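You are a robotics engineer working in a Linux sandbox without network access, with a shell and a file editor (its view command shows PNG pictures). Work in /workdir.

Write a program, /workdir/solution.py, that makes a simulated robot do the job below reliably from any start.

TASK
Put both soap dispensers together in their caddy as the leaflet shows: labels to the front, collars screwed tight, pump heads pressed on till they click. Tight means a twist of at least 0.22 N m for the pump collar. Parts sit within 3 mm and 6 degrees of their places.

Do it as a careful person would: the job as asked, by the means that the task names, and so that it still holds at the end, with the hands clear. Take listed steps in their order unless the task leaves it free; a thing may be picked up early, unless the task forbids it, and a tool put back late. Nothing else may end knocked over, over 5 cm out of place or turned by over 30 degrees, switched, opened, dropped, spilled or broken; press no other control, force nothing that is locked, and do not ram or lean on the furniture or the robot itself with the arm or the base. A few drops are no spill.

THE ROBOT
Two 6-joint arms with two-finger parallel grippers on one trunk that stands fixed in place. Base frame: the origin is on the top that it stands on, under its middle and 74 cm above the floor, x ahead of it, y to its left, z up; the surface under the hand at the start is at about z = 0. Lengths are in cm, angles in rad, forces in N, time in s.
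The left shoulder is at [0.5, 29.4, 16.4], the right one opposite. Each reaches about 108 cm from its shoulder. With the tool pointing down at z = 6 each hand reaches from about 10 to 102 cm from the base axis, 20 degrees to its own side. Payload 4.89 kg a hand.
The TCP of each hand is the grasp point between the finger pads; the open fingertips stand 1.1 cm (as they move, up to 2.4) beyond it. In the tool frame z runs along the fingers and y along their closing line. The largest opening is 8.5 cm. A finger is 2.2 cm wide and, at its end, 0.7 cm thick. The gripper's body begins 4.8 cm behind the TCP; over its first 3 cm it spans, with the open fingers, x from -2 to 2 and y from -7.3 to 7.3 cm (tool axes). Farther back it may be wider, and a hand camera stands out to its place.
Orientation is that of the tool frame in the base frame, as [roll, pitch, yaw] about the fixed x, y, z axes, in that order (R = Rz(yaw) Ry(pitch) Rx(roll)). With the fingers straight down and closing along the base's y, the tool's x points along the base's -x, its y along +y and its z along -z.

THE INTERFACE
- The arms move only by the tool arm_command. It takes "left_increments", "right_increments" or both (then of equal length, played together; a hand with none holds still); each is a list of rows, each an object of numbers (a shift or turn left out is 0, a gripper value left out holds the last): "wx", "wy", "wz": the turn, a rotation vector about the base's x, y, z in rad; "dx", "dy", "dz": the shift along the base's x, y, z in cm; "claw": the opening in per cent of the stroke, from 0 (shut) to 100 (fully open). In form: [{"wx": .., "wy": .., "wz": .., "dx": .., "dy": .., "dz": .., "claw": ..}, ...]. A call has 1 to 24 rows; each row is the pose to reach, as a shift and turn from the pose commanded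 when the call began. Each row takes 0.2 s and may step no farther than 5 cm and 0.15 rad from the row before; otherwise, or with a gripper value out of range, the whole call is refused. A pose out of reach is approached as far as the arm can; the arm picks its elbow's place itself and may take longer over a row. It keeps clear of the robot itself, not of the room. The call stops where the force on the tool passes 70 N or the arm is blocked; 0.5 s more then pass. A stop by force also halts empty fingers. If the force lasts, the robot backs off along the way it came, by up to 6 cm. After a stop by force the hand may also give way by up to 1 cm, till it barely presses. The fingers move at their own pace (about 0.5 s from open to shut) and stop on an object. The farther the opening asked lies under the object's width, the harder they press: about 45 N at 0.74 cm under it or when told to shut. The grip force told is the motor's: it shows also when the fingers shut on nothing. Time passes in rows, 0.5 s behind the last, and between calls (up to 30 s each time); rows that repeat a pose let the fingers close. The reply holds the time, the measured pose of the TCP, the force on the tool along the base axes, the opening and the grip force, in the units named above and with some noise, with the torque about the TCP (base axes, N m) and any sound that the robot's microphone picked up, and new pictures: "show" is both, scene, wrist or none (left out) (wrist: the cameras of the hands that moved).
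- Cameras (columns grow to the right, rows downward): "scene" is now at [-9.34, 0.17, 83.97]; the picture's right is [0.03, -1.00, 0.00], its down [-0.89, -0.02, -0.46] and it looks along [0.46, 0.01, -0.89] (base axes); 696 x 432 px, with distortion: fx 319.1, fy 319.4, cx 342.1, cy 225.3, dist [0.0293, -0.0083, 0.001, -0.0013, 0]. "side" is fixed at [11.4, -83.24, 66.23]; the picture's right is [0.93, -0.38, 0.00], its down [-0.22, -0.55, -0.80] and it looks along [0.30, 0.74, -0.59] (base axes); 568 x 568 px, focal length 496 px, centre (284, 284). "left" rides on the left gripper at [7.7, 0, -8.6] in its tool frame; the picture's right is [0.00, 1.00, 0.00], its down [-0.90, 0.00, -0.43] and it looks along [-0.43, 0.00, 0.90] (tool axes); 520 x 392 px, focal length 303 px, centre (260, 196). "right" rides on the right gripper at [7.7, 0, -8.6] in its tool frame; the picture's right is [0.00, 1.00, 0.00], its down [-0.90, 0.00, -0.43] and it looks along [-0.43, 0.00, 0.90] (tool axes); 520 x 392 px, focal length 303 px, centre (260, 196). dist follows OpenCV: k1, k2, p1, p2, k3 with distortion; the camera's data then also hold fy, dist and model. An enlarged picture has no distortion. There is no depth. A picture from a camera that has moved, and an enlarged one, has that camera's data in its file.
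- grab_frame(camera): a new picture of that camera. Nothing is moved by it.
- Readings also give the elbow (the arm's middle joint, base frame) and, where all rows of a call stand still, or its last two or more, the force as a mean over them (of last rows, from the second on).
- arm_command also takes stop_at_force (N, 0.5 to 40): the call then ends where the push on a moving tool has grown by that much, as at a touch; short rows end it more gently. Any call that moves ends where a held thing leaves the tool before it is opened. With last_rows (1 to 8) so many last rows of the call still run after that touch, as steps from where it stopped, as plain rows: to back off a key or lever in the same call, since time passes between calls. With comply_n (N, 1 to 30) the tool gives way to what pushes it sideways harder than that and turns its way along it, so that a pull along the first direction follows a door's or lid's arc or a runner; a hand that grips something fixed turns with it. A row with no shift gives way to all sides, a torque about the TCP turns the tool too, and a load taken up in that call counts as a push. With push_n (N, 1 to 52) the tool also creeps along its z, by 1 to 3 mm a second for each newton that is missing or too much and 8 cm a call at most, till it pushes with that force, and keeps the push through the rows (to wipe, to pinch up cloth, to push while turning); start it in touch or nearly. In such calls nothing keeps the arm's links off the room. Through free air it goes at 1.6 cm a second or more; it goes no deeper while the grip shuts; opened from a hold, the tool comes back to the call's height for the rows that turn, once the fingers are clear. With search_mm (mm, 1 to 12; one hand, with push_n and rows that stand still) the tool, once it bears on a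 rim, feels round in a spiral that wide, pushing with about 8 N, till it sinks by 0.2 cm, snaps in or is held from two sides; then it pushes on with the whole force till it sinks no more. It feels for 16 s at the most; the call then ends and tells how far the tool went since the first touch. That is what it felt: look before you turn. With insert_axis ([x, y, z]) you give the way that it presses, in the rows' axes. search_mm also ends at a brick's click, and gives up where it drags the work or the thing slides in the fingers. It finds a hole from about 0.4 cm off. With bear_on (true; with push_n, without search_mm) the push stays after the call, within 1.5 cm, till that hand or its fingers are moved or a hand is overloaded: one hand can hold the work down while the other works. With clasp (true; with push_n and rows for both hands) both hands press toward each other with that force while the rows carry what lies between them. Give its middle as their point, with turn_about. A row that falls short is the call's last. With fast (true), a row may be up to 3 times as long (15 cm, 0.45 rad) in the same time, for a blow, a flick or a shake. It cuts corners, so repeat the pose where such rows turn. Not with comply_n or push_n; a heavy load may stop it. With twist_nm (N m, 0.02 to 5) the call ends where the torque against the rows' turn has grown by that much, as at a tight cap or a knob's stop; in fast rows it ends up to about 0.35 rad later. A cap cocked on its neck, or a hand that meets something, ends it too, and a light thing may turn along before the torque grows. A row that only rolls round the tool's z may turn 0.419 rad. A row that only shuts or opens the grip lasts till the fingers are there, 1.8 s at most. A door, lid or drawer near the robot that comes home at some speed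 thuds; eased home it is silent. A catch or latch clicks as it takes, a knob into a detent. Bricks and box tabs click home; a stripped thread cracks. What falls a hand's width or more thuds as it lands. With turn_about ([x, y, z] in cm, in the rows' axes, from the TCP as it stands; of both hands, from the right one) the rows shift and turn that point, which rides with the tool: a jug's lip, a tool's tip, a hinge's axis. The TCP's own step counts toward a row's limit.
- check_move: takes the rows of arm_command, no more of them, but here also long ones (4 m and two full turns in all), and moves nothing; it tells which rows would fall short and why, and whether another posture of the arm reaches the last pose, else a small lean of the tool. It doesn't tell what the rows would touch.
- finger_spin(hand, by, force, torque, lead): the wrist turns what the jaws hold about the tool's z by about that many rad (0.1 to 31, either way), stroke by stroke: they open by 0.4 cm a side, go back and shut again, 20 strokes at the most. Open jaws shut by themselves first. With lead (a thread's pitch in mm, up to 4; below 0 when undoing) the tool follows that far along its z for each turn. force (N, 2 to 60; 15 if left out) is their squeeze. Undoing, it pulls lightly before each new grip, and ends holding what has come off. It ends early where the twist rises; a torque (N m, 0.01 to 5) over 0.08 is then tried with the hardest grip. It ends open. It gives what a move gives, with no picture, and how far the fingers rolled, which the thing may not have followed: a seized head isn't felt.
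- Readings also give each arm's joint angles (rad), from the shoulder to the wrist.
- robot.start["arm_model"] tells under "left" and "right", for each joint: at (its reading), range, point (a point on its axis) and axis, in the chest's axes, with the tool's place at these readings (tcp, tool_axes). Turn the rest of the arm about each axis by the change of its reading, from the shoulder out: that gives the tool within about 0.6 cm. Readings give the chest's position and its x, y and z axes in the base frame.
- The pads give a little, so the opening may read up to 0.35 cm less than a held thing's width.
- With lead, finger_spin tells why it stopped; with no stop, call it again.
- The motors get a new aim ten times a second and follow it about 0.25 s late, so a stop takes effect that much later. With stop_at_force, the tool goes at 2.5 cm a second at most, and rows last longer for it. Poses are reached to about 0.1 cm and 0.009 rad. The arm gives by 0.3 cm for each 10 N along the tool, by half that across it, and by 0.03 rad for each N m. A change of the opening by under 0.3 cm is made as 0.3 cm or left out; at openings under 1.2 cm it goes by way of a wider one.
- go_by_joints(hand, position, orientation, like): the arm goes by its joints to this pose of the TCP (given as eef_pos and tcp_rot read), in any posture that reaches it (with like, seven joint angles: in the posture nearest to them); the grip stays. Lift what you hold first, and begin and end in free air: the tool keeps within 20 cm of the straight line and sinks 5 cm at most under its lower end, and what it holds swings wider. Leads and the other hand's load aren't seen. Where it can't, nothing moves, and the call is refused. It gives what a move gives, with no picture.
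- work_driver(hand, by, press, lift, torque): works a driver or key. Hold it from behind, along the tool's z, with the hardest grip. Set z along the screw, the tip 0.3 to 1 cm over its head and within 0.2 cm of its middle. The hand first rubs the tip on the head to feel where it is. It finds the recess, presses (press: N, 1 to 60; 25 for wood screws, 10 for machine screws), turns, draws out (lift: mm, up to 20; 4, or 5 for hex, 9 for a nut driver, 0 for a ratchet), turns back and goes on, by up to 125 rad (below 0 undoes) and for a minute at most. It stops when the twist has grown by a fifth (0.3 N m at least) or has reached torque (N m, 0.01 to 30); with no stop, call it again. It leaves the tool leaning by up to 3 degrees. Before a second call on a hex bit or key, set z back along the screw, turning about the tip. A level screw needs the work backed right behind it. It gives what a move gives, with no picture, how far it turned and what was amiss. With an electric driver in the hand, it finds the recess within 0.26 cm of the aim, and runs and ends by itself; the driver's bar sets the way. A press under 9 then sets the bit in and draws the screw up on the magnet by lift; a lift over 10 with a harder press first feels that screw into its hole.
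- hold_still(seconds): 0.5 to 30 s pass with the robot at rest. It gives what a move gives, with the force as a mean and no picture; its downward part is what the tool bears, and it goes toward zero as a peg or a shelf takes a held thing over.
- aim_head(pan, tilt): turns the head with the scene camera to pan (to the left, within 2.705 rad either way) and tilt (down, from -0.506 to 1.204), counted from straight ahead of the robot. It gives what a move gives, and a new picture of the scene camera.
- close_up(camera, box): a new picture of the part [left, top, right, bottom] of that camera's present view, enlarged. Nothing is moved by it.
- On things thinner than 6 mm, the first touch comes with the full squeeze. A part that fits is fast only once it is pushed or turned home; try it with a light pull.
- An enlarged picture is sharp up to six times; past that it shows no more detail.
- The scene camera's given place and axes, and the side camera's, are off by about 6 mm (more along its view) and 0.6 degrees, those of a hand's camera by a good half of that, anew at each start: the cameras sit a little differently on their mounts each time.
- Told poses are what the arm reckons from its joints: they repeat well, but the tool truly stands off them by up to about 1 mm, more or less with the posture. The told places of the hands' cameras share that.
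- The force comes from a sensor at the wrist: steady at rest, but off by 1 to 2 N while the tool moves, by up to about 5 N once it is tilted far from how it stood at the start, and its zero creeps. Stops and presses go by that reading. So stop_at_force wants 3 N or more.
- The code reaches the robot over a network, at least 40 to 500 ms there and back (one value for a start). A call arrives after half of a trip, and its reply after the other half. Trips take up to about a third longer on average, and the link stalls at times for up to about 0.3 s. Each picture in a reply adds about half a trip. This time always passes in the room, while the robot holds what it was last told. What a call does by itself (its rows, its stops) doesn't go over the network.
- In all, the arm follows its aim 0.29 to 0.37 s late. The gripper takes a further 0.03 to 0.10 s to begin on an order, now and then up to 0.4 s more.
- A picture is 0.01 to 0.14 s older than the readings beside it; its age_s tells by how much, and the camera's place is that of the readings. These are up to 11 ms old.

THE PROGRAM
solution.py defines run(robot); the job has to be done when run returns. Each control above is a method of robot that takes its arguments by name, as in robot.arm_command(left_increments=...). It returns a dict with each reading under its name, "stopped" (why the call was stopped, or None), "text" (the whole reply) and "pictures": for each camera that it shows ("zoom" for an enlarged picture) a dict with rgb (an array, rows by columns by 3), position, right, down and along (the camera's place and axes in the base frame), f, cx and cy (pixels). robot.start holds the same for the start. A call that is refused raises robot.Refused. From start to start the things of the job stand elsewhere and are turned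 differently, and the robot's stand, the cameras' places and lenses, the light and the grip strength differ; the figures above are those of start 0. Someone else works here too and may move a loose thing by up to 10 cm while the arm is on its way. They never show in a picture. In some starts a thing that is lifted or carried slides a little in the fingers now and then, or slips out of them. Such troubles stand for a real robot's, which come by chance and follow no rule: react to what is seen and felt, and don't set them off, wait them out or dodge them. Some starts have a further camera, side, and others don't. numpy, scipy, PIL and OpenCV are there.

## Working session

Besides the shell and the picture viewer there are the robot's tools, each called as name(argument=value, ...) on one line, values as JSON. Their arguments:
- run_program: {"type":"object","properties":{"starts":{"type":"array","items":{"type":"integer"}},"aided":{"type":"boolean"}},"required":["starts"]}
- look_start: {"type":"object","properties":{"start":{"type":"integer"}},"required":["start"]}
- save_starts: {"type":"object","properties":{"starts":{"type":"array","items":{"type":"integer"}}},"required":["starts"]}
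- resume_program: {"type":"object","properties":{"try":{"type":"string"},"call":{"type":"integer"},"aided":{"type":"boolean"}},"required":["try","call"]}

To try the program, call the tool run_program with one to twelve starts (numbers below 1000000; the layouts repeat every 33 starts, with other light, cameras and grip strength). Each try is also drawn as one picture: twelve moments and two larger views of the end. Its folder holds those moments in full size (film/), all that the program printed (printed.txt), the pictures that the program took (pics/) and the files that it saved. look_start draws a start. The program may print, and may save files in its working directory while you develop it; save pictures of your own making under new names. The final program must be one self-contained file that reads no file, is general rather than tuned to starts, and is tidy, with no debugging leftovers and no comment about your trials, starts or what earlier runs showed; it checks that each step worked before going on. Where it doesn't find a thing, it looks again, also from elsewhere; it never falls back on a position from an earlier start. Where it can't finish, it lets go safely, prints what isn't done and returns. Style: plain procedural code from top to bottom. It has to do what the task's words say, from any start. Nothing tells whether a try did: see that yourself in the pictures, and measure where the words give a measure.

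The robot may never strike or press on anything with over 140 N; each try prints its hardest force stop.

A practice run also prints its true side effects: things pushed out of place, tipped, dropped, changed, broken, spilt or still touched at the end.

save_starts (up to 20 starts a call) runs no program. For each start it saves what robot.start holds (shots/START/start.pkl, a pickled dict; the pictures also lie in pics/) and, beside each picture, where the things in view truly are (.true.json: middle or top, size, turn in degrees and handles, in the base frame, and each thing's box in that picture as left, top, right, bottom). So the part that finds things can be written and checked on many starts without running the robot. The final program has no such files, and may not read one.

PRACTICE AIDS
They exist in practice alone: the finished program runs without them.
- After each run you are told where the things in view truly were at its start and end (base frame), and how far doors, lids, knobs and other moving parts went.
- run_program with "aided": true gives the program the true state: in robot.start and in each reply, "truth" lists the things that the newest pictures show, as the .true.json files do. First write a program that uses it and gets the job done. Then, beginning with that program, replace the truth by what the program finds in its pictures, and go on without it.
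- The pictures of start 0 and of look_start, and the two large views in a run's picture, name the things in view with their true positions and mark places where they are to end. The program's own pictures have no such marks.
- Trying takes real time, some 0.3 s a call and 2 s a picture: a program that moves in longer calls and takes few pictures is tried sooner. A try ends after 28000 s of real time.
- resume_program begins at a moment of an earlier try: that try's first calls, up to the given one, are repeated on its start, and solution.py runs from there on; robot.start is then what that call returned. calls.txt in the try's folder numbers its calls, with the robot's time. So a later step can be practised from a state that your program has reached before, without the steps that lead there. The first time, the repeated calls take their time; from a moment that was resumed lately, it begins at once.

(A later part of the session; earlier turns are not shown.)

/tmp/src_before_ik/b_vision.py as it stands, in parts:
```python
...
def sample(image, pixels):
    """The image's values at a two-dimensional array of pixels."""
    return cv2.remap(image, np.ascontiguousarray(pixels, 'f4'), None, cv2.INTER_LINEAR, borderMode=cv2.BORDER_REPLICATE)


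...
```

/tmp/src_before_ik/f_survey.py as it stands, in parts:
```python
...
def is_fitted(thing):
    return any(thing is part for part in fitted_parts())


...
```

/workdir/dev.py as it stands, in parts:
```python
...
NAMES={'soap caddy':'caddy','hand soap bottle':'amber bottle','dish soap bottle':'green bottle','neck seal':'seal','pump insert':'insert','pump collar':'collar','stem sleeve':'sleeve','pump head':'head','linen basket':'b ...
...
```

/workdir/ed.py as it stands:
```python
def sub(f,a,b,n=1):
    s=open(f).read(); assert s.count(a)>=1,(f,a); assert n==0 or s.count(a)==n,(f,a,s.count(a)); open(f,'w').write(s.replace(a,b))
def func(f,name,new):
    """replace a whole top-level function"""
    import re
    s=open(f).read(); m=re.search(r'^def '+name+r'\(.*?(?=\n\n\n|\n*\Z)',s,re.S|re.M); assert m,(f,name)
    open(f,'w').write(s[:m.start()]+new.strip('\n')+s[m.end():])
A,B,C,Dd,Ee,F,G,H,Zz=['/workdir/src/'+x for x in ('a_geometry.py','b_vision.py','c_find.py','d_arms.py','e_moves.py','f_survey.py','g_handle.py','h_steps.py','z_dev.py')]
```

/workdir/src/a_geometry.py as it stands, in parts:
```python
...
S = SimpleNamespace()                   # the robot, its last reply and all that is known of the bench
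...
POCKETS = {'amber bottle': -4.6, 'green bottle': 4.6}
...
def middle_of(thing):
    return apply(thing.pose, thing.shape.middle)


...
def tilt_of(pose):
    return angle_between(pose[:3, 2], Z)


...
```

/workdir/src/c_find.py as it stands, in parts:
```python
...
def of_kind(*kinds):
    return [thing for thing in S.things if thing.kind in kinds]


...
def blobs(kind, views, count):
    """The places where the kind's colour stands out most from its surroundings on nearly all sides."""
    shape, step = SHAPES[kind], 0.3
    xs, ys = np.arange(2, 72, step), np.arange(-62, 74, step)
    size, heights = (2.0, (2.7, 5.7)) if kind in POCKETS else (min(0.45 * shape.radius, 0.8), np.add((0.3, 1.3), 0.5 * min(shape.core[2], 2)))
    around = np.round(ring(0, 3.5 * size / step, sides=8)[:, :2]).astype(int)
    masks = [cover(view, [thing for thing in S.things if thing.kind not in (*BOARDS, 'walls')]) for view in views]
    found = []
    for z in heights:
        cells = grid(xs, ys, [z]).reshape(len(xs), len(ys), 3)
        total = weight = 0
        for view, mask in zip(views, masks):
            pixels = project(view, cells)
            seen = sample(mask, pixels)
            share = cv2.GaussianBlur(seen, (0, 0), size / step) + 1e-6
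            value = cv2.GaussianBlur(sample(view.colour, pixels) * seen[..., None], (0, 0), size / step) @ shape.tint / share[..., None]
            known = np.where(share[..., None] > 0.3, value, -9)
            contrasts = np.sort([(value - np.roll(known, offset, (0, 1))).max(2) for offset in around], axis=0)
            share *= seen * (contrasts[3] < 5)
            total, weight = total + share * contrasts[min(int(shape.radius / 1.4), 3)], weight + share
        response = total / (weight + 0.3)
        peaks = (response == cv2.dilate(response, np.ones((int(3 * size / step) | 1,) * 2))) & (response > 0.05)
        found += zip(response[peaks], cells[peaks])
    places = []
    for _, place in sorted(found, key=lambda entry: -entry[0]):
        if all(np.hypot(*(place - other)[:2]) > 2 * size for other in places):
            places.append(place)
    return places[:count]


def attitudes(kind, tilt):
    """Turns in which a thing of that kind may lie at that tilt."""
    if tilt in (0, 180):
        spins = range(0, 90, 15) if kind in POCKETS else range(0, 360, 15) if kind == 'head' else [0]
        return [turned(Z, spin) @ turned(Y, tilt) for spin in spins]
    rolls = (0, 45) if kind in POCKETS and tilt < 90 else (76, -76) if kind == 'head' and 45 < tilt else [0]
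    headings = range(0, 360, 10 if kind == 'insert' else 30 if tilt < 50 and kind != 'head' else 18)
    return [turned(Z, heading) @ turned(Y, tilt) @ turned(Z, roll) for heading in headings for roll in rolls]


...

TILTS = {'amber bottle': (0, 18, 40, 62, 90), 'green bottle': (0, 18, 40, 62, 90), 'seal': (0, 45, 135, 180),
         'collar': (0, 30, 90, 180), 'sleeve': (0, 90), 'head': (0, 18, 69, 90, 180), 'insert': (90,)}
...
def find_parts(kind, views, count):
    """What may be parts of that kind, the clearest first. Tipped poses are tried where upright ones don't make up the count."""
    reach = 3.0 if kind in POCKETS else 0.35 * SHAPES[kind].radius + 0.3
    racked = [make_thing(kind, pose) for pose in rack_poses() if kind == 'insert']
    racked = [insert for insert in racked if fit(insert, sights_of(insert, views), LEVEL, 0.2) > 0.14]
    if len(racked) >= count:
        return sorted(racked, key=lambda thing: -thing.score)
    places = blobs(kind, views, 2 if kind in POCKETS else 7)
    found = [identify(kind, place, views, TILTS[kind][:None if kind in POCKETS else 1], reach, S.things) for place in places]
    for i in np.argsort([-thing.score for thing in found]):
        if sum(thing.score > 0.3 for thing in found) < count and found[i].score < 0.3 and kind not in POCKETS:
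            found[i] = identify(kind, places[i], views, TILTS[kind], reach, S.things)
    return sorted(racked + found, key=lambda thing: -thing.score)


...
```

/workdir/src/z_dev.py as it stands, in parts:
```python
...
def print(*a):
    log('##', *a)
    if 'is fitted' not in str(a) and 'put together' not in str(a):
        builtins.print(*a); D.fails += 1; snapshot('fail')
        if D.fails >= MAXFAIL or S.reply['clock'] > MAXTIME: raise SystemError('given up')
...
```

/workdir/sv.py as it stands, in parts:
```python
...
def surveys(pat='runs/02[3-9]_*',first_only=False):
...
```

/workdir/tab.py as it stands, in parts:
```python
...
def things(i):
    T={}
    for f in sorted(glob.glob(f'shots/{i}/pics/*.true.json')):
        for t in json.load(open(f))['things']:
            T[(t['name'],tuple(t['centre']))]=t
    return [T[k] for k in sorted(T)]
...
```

View /workdir/v/a.png

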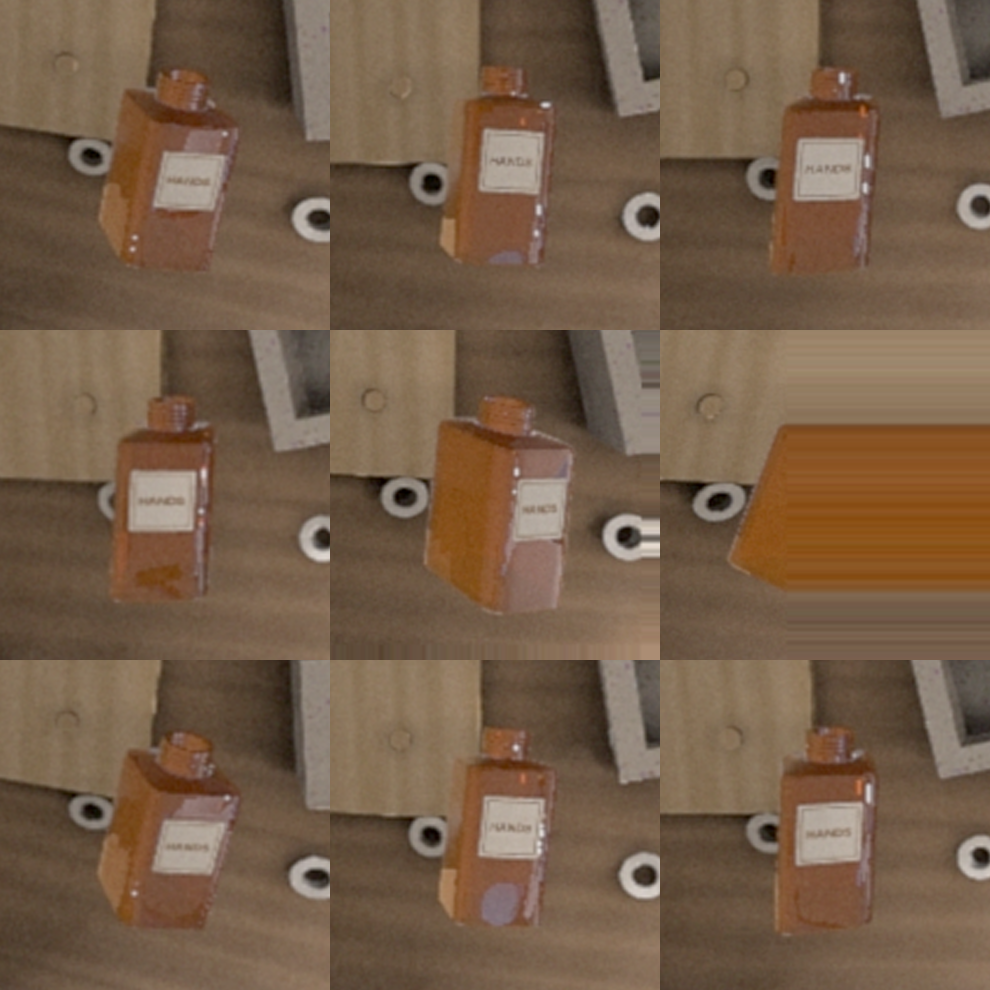

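```bash
cd /workdir && export OPENBLAS_NUM_THREADS=1 && cat > t_blob.py <<'E'
import sys; sys.path.insert(0,'/workdir')
from sv import *
import dev
src=open('src/c_find.py').read(); base=re.search(r'^def blobs\(.*?(?=\n\n\n)',src,re.S|re.M).group().replace("places.append(place)","places.append(place); RESP.append(_)")
old="value = cv2.GaussianBlur(sample(view.colour, pixels) * seen[..., None], (0, 0), size / step) @ shape.tint / share[..., None]"
def variant(code):
    g=dict(vars(dev)); g['RESP']=[]; assert old in base; exec(base.replace(old,code),g); return g
V={'old':variant(old),
'clip':variant("tinted = sample(view.colour, pixels) @ shape.tint; tinted=np.maximum(tinted,np.median(view.colour[::8,::8]@shape.tint)); value = np.atleast_3d(cv2.GaussianBlur(tinted * seen[..., None], (0, 0), size / step)) / share[..., None]"),
'close':variant("tinted = cv2.morphologyEx(sample(view.colour, pixels) @ shape.tint,cv2.MORPH_CLOSE,np.ones((17,17))); value = np.atleast_3d(cv2.GaussianBlur(tinted * seen, (0, 0), size / step)) / share[..., None]")}
for name,views,truth,allt in surveys(sys.argv[1]):
    out=''
    for kind in ('green bottle','amber bottle'):
        tr=[t for t in truth if NAMES[t['name']]==kind]
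        if not tr: continue
        o=[];bad=False
        for n,g in V.items():
            g['RESP'].clear(); P=g['blobs'](kind,views,5); d=[np.hypot(*(p-tr[0]['centre'])[:2]) for p in P]; k=next((i for i,x in enumerate(d) if x<4.3),None)
            R=g['RESP']; other=max([r for r,x in zip(R,d) if x>6.5]+[0.05])
            o.append(f"{n} "+(f"#{k} d{d[k]:.1f} x{R[k]/other:.1f}" if k is not None else 'MISS')); bad|=k!=0 or R[k]/other<1.6 or d[k]>3
        if bad: out+=f" | {kind[:5]} t{tr[0]['tilt']} "+'  '.join(o)
        S.things+=[t for t in allt if t.kind==kind and not is_fitted(t)]
    if out: print(name,out,flush=True)
E
(python t_blob.py 'runs/02[35]_*' > /tmp/b1.txt 2>&1 &); python t_blob.py 'runs/02[468]_*' > /tmp/b2.txt 2>&1; cat /tmp/b1.txt /tmp/b2.txt
```

```text
023_start16#0  | amber t90 old #0 d2.5 x1.3  clip #0 d2.5 x2.9  close #0 d2.8 x1.4
023_start24#0  | amber t0 old #0 d0.7 x1.4  clip #0 d1.0 x3.5  close #0 d0.7 x1.6
023_start26#0  | green t90 old #0 d2.8 x2.9  clip #0 d3.1 x4.3  close #0 d3.1 x3.1
023_start28#0  | amber t0 old #0 d0.2 x1.4  clip #0 d0.4 x2.7  close #0 d0.1 x1.8
023_start28#1  | green t90 old #0 d2.7 x3.2  clip #0 d3.1 x4.7  close #0 d2.4 x3.7
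023_start32#0  | green t90 old #0 d4.3 x4.0  clip #0 d4.3 x5.7  close #0 d4.3 x4.4 | amber t0 old #0 d0.9 x1.4  clip #0 d0.9 x2.5  close #0 d0.4 x2.0
023_start5#0  | amber t90 old #0 d3.5 x1.9  clip #0 d3.5 x3.4  close #0 d3.5 x1.9
023_start9#0  | amber t90 old #0 d4.1 x1.2  clip #0 d4.2 x3.3  close #0 d3.8 x1.3
025_start200#0  | amber t13 old #0 d1.2 x1.3  clip #0 d1.2 x2.1  close #0 d1.1 x1.6
025_start202#0  | amber t0 old #0 d0.5 x1.3  clip #0 d0.5 x3.2  close #0 d2.2 x1.5
025_start203#0  | amber t90 old #2 d1.6 x0.9  clip #1 d1.6 x1.6  close MISS
025_start211#0  | green t9 old #1 d1.6 x3.8  clip #1 d1.7 x4.8  close MISS | amber t0 old #0 d0.8 x1.5  clip #0 d0.8 x3.1  close #0 d0.5 x1.7
025_start214#0  | amber t90 old #0 d3.7 x1.3  clip #0 d3.7 x2.8  close #0 d3.4 x1.3
025_start215#0  | amber t0 old #0 d0.1 x1.4  clip #0 d0.1 x2.5  close #0 d0.5 x1.6
025_start220#0  | amber t0 old #0 d1.2 x1.5  clip #0 d1.4 x2.9  close #0 d1.2 x1.8
025_start224#0  | green t90 old #0 d4.2 x3.3  clip #0 d4.3 x4.3  close #0 d4.3 x3.6 | amber t21 old #0 d1.7 x1.3  clip #0 d1.7 x2.3  close #0 d1.3 x1.6
025_start226#1  | green t90 old #0 d3.8 x3.4  clip #0 d3.8 x4.4  close #0 d2.6 x4.3
025_start228#0  | amber t0 old #0 d1.5 x1.4  clip #0 d1.5 x2.8  close #0 d1.5 x1.6
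025_start230#0  | green t90 old MISS  clip MISS  close MISS | amber t0 old #0 d1.5 x1.2  clip #0 d1.3 x2.2  close #0 d0.9 x2.0
024_start0#0  | amber t56 old #0 d2.9 x1.3  clip #0 d2.8 x2.5  close #0 d2.6 x1.5
024_start11#0  | amber t18 old #0 d1.0 x1.3  clip #0 d0.9 x1.8  close #0 d1.0 x1.7
024_start14#0  | amber t0 old #0 d0.9 x1.5  clip #0 d0.9 x4.6  close #0 d1.6 x1.6
024_start24#0  | amber t0 old #0 d0.7 x1.4  clip #0 d0.6 x3.8  close #0 d0.3 x1.6
024_start28#0  | amber t0 old #0 d0.2 x1.4  clip #0 d0.4 x2.8  close #0 d0.1 x1.8
024_start6#0  | green t0 old MISS  clip MISS  close MISS | amber t0 old #1 d1.1 x0.8  clip #0 d0.9 x2.3  close #0 d0.6 x2.0
026_start238#0  | amber t0 old #0 d1.5 x1.3  clip #0 d1.3 x2.1  close #0 d1.2 x1.6
026_start240#0  | amber t90 old MISS  clip #0 d4.3 x1.8  close #0 d4.0 x1.1
026_start240#1  | amber t90 old MISS  clip #0 d4.3 x1.8  close #0 d3.6 x1.1
026_start240#2  | amber t90 old #1 d4.3 x0.8  clip #0 d4.3 x1.6  close #0 d3.6 x1.3
026_start243#0  | green t0 old MISS  clip MISS  close MISS | amber t0 old MISS  clip MISS  close MISS
026_start243#1  | amber t0 old #1 d2.7 x1.0  clip #0 d1.4 x3.0  close #0 d1.6 x1.6
026_start246#0  | amber t0 old #0 d0.9 x1.5  clip #0 d0.9 x4.1  close #0 d2.4 x1.7
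026_start251#0  | green t0 old MISS  clip #0 d4.3 x4.9  close #0 d4.0 x4.6 | amber t0 old #0 d0.4 x1.3  clip #0 d0.4 x2.9  close #0 d1.7 x1.8
026_start252#0  | amber t0 old #0 d0.4 x1.4  clip #0 d0.4 x2.4  close #0 d1.3 x1.7
026_start254#0  | amber t0 old #0 d3.2 x1.7  clip #0 d3.2 x4.7  close #0 d2.9 x2.1
026_start256#0  | amber t0 old #0 d1.8 x1.5  clip #0 d1.8 x3.4  close #0 d2.1 x1.6
026_start258#0  | amber t0 old #0 d2.4 x1.1  clip #0 d2.4 x2.0  close #0 d0.2 x1.7
028_start297#0  | amber t56 old #0 d4.0 x1.1  clip #0 d4.0 x2.0  close #0 d3.6 x1.4
028_start302#0  | amber t90 old #0 d4.1 x1.1  clip #0 d4.1 x2.2  close #0 d3.8 x1.3
028_start306#0  | amber t90 old #0 d4.0 x1.2  clip #0 d3.8 x3.3  close #0 d3.8 x1.3
028_start308#0  | amber t18 old #0 d0.5 x1.3  clip #0 d0.5 x2.1  close #0 d0.5 x1.6
028_start311#0  | amber t0 old #0 d0.9 x1.3  clip #0 d0.7 x4.0  close #0 d1.1 x1.5
028_start314#0  | amber t0 old #0 d0.1 x1.6  clip #0 d0.1 x2.6  close #0 d0.1 x1.7
028_start314#1  | amber t90 old MISS  clip #0 d4.1 x1.6  close #0 d1.3 x1.2
028_start314#2  | amber t90 old #1 d3.2 x1.3  clip #0 d4.2 x1.7  close #0 d2.0 x1.8
028_start314#3  | amber t90 old #2 d3.2 x0.7  clip #0 d3.2 x1.6  close #0 d1.8 x1.3
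028_start314#4  | amber t90 old #0 d3.9 x1.3  clip #0 d3.9 x1.8  close #0 d1.4 x2.0
028_start321#0  | green t90 old #0 d2.9 x2.9  clip #0 d3.6 x3.7  close #0 d1.1 x3.1 | amber t0 old #0 d0.6 x1.1  clip #0 d0.6 x2.7  close #0 d0.7 x1.4
028_start322#0  | amber t0 old #0 d0.9 x1.3  clip #0 d0.9 x2.4  close #0 d2.5 x1.3
028_start323#0  | green t90 old #1 d1.5 x2.7  clip #0 d4.2 x3.4  close #1 d1.6 x2.8
028_start327#0  | amber t0 old #0 d1.0 x1.3  clip #0 d1.0 x3.2  close #0 d0.8 x1.6
028_start328#0  | amber t0 old #0 d1.8 x1.1  clip #0 d1.8 x2.2  close #0 d2.5 x1.5
```

```bash
cd /workdir && export OPENBLAS_NUM_THREADS=1 && python - <<'E'
s=open('t_blob.py').read()
i=s.index("V={'old'"); j=s.index("for name,views")
s=s[:i]+'''CL="tinted = sample(view.colour, pixels) @ shape.tint; tinted=np.maximum(tinted,np.median(view.colour[::8,::8]@shape.tint)); %s value = np.atleast_3d(cv2.GaussianBlur(tinted * seen[..., None], (0, 0), size / step)) / share[..., None]"
V={'clip':variant(CL%''),'cc':variant(CL%"tinted=cv2.morphologyEx(tinted,cv2.MORPH_CLOSE,np.ones((17,17)))[...,None];")}
base=base.replace("(2.0, (2.7, 5.7))","(2.8, (2.7, 5.7))"); V['big']=variant(CL%'')
base=base.replace("3.5 * size","3 * size"); V['big3']=variant(CL%'')
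ALL=collections.defaultdict(list)
'''+s[j:]
s=s.replace("x<4.3","x<5").replace("bad|=k!=0 or R[k]/other<1.6 or d[k]>3","bad|=k!=0 or R[k]/other<1.3; ALL[n]+=[(d[k],R[k]/other)] if k is not None else []")
s+="for n,a in ALL.items(): a=np.array(a); print(n,len(a),np.percentile(a[:,0],[50,90,97,100]),np.percentile(a[:,1],[0,3,10,50]))\n"
open('t_blob.py','w').write(s)
E
(python t_blob.py 'runs/02[35]_*' > /tmp/b1.txt 2>&1 &); python t_blob.py 'runs/02[468]_*' > /tmp/b2.txt 2>&1; cat /tmp/b1.txt /tmp/b2.txt
```

```text
clip 42 [1.373 4.283 4.425 4.662] [2.122 2.211 2.458 3.785]
cc 42 [1.699 3.901 4.425 4.841] [2.155 2.591 2.806 4.045]
big 42 [1.616 3.327 4.172 4.42 ] [1.719 1.92  2.046 3.053]
big3 42 [1.782 3.474 4.109 4.42 ] [1.805 1.98  2.068 2.904]
024_start6#0  | green t0 clip MISS  cc MISS  big MISS  big3 MISS
026_start240#2  | amber t90 clip #0 d4.3 x1.6  cc #0 d3.6 x1.8  big #0 d4.1 x1.1  big3 #0 d4.1 x1.2
026_start243#0  | green t0 clip MISS  cc MISS  big MISS  big3 MISS | amber t0 clip MISS  cc MISS  big MISS  big3 MISS
028_start314#3  | amber t90 clip #0 d3.2 x1.6  cc #0 d1.8 x2.4  big #0 d3.5 x1.2  big3 #0 d2.9 x1.4
clip 74 [1.202 4.037 4.272 4.276] [1.587 1.648 1.865 4.092]
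cc 74 [1.466 3.487 3.806 4.211] [1.77  2.039 2.423 4.328]
big 74 [1.967 3.659 4.102 4.22 ] [1.105 1.318 1.508 3.334]
big3 74 [1.759 3.568 3.99  4.206] [1.203 1.403 1.495 3.33 ]
```

```bash
cd /workdir && export OPENBLAS_NUM_THREADS=1 && grep -n "^##\|green bottle 0" runs/026_start243/log.txt | head -4 | cut -c1-150; grep -n "^##\|green bottle 0" runs/024_start6/log.txt | head -4 | cut -c1-150; python - <<'E'
import sys; sys.path.insert(0,'/workdir')
from ed import *
sub(C,"""            value = cv2.GaussianBlur(sample(view.colour, pixels) * seen[..., None], (0, 0), size / step) @ shape.tint / share[..., None]
""","""            tinted = sample(view.colour, pixels) @ shape.tint
            if kind in POCKETS:                 # labels and other things count as no less than wood
                wood = np.median(view.colour[::8, ::8] @ shape.tint)
                tinted = cv2.morphologyEx(tinted.clip(wood), cv2.MORPH_CLOSE, np.ones((17, 17)))[..., None]
            value = np.atleast_3d(cv2.GaussianBlur(tinted * seen[..., None], (0, 0), size / step)) / share[..., None]
""")
sub(C,"reach = 3.0 if kind in POCKETS","reach = 4.2 if kind in POCKETS")
E
cat > /tmp/x.py <<'E'
import sys; sys.path.insert(0,'/workdir')
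from sv import *
for name,views,truth,allt in surveys(sys.argv[1]):
    out=''; bad=False
    S.things=[t for t in S.things if t.kind!='unknown']
    for kind in ('green bottle','amber bottle'):
        tr=[t for t in truth if NAMES[t['name']]==kind]
        if not tr or of_kind(kind): continue
        t0=time.process_time(); F=find_parts(kind,views,1); f=F[0]; e=np.linalg.norm(middle_of(f)-tr[0]['centre']); S.things.append(f)
        out+=f" | {kind[:5]} t{tr[0]['tilt']} s{f.score:.2f} ({F[1].score if len(F)>1 else 0:.2f}) e{e:.1f} dt{tilt_of(f.pose)-tr[0]['tilt']:.0f} {time.process_time()-t0:.0f}s"; bad|=e>.5 or f.score<.27 or abs(tilt_of(f.pose)-tr[0]['tilt'])>5
    if bad: print(name,out,flush=True)
E
cp /tmp/x.py t_botsv.py; (python t_botsv.py 'runs/02[35]_*' > /tmp/b1.txt 2>&1 &); timeout 560 python t_botsv.py 'runs/02[68]_*' > /tmp/b2.txt 2>&1; cat /tmp/b1.txt /tmp/b2.txt
```

```text
46:     green bottle 0.42 at[19.31 21.83  0.  ] tilt0.0 yaw-4 err[ 0.01  0.03 -0.05] truetilt0 dyaw180
81:     green bottle 0.41 at[19.31 21.86  0.  ] tilt0.0 yaw-4 err[ 0.01  0.06 -0.05] truetilt0 dyaw180
129:## 170 s: the bottle is fitted (amber bottle)
135:    recognise green bottle 0.57 at[19.31 21.82 -0.  ] tilt0.0 yaw-5 err[ 0.01  0.02 -0.05] truetilt0 dyaw179
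46:     green bottle 0.19 at[34.71 58.48  2.38] tilt41.2 yaw-52 err[-0.83  2.41 -0.07] truetilt0 dyaw7
100:## 146 s: the bottle is fitted (amber bottle)
106:    recognise green bottle 0.37 at[36.73 52.51  1.  ] tilt0.0 yaw27 err[-0.17 -0.09 -0.05] truetilt0 dyaw86
107:    label False [ 0.   -3.31  0.   -1.81] green bottle 0.37 at[36.73 52.51  1.  ] tilt0.0 yaw117 err[-0.17 -0.09 -0.05] truetilt0 dyaw176
025_start200#0  | green t0 s0.41 (0.03) e0.1 dt0 6s | amber t13 s0.27 (0.08) e0.3 dt-1 6s
028_start302#0  | green t11 s0.45 (0.07) e0.1 dt-2 6s | amber t90 s0.36 (0.08) e0.7 dt-1 5s
028_start314#1  | green t0 s0.37 (0.05) e0.2 dt0 2s | amber t90 s0.11 (0.08) e0.3 dt5 3s
028_start314#2  | green t0 s0.35 (0.04) e0.2 dt0 5s | amber t90 s0.23 (0.08) e0.3 dt0 7s
028_start314#3  | green t0 s0.35 (0.00) e0.2 dt0 2s | amber t90 s0.09 (0.09) e3.7 dt-52 4s
028_start314#4  | green t0 s0.33 (0.04) e0.2 dt0 6s | amber t90 s0.26 (0.06) e0.2 dt1 7s
```

```bash
cd /workdir && export OPENBLAS_NUM_THREADS=1 && python - <<'E'
import sys; sys.path.insert(0,'/workdir')
from ed import *
sub(C,"rolls = (0, 45) if kind in POCKETS and tilt < 90 else (76, -76) if kind == 'head' and 45 < tilt else [0]",
"rolls = (0, 30, 60) if kind in POCKETS else (76, -76) if kind == 'head' and tilt > 45 else [0]")
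E
sed -i 's/f.score<.27/f.score<.33/' t_botsv.py; (python t_botsv.py 'runs/02[5]_*' > /tmp/b1.txt 2>&1 &); timeout 560 python t_botsv.py 'runs/028_*' > /tmp/b2.txt 2>&1; cat /tmp/b1.txt /tmp/b2.txt
```

```text
025_start200#0  | green t0 s0.41 (0.03) e0.1 dt0 10s | amber t13 s0.27 (0.10) e0.3 dt-1 8s
025_start224#0  | green t90 s0.43 (0.38) e0.3 dt0 5s | amber t21 s0.32 (0.08) e0.2 dt-2 11s
028_start297#0  | green t12 s0.40 (0.13) e0.4 dt-1 6s | amber t56 s0.30 (0.29) e0.3 dt-1 15s
028_start302#0  | green t11 s0.45 (0.08) e0.1 dt-2 10s | amber t90 s0.36 (0.08) e0.7 dt-1 8s
028_start306#0  | green t0 s0.32 (0.12) e0.3 dt2 8s | amber t90 s0.37 (0.07) e0.1 dt0 9s
028_start308#0  | green t0 s0.43 (0.06) e0.1 dt0 8s | amber t18 s0.28 (0.06) e0.3 dt1 7s
028_start311#0  | green t0 s0.41 (0.00) e0.1 dt0 10s | amber t0 s0.33 (0.07) e0.3 dt0 7s
028_start314#1  | green t0 s0.37 (0.06) e0.2 dt0 6s | amber t90 s0.15 (0.06) e1.9 dt-5 7s
028_start314#2  | green t0 s0.35 (0.04) e0.2 dt0 10s | amber t90 s0.29 (0.05) e0.3 dt1 17s
028_start314#3  | green t0 s0.35 (0.16) e0.2 dt0 6s | amber t90 s0.16 (0.09) e1.9 dt-3 8s
028_start314#4  | green t0 s0.33 (0.03) e0.2 dt0 12s | amber t90 s0.27 (0.07) e0.2 dt2 19s
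028_start321#0  | green t90 s0.46 (0.16) e0.1 dt0 7s | amber t0 s0.29 (0.06) e0.2 dt0 10s
028_start328#0  | green t0 s0.39 (0.04) e0.1 dt0 10s | amber t0 s0.33 (0.08) e0.3 dt0 8s
```

```bash
cd /workdir; ls; wc -l src/*.py; cat mk.sh
```

```text
__pycache__
base.py
cv1.py
dev.py
e1.py
e2.py
e3.py
e4.py
e5.py
e6.py
e7.py
e8.py
e9.py
ed.py
ev.sh
gv.py
kall.sh
kin.py
kst.py
kwhy.py
mk.sh
o1.txt
o2.txt
pics
probe_fit.py
probe_load.py
probe_tail.py
runs
sb.sh
sh.py
sheet.py
shots
solution.py
src
src_old
start0
sv.py
t_blob.py
t_bot.py
t_botsv.py
t_cal.py
t_dim.py
t_dimb.py
t_fin.py
t_fix.py
t_grip.py
t_head.py
t_ins.py
t_ins2.py
t_lab.py
t_plan.py
t_res.py
t_ring.py
t_slide.py
t_small.py
t_sp.py
t_stat.py
t_sv.py
t_top.py
t_x.py
tab.py
tab2.py
v
   285 src/a_geometry.py
   228 src/b_vision.py
   196 src/c_find.py
   244 src/d_arms.py
   141 src/e_moves.py
   118 src/f_survey.py
   241 src/g_handle.py
   269 src/h_steps.py
   181 src/z_dev.py
  1903 total
#!/bin/bash
# [UNTIL=step] mk.sh [final | resume-pickle]
cd /workdir
if [ "$1" = final ]; then cat src/[a-y]_*.py > solution.py
else cat src/[a-z]_*.py > solution.py; [ -n "$1" ] && sed -i "s#^RESUME = None#RESUME = '/workdir/$1'#" solution.py
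  [ -n "$SCENE" ] && sed -i "s#^SCENE = None#SCENE = '$SCENE'#" solution.py
  [ -n "$UNTIL" ] && sed -i "s#^UNTIL = None#UNTIL = '$UNTIL'#" solution.py; fi
python -m py_compile solution.py && wc -l solution.py
```

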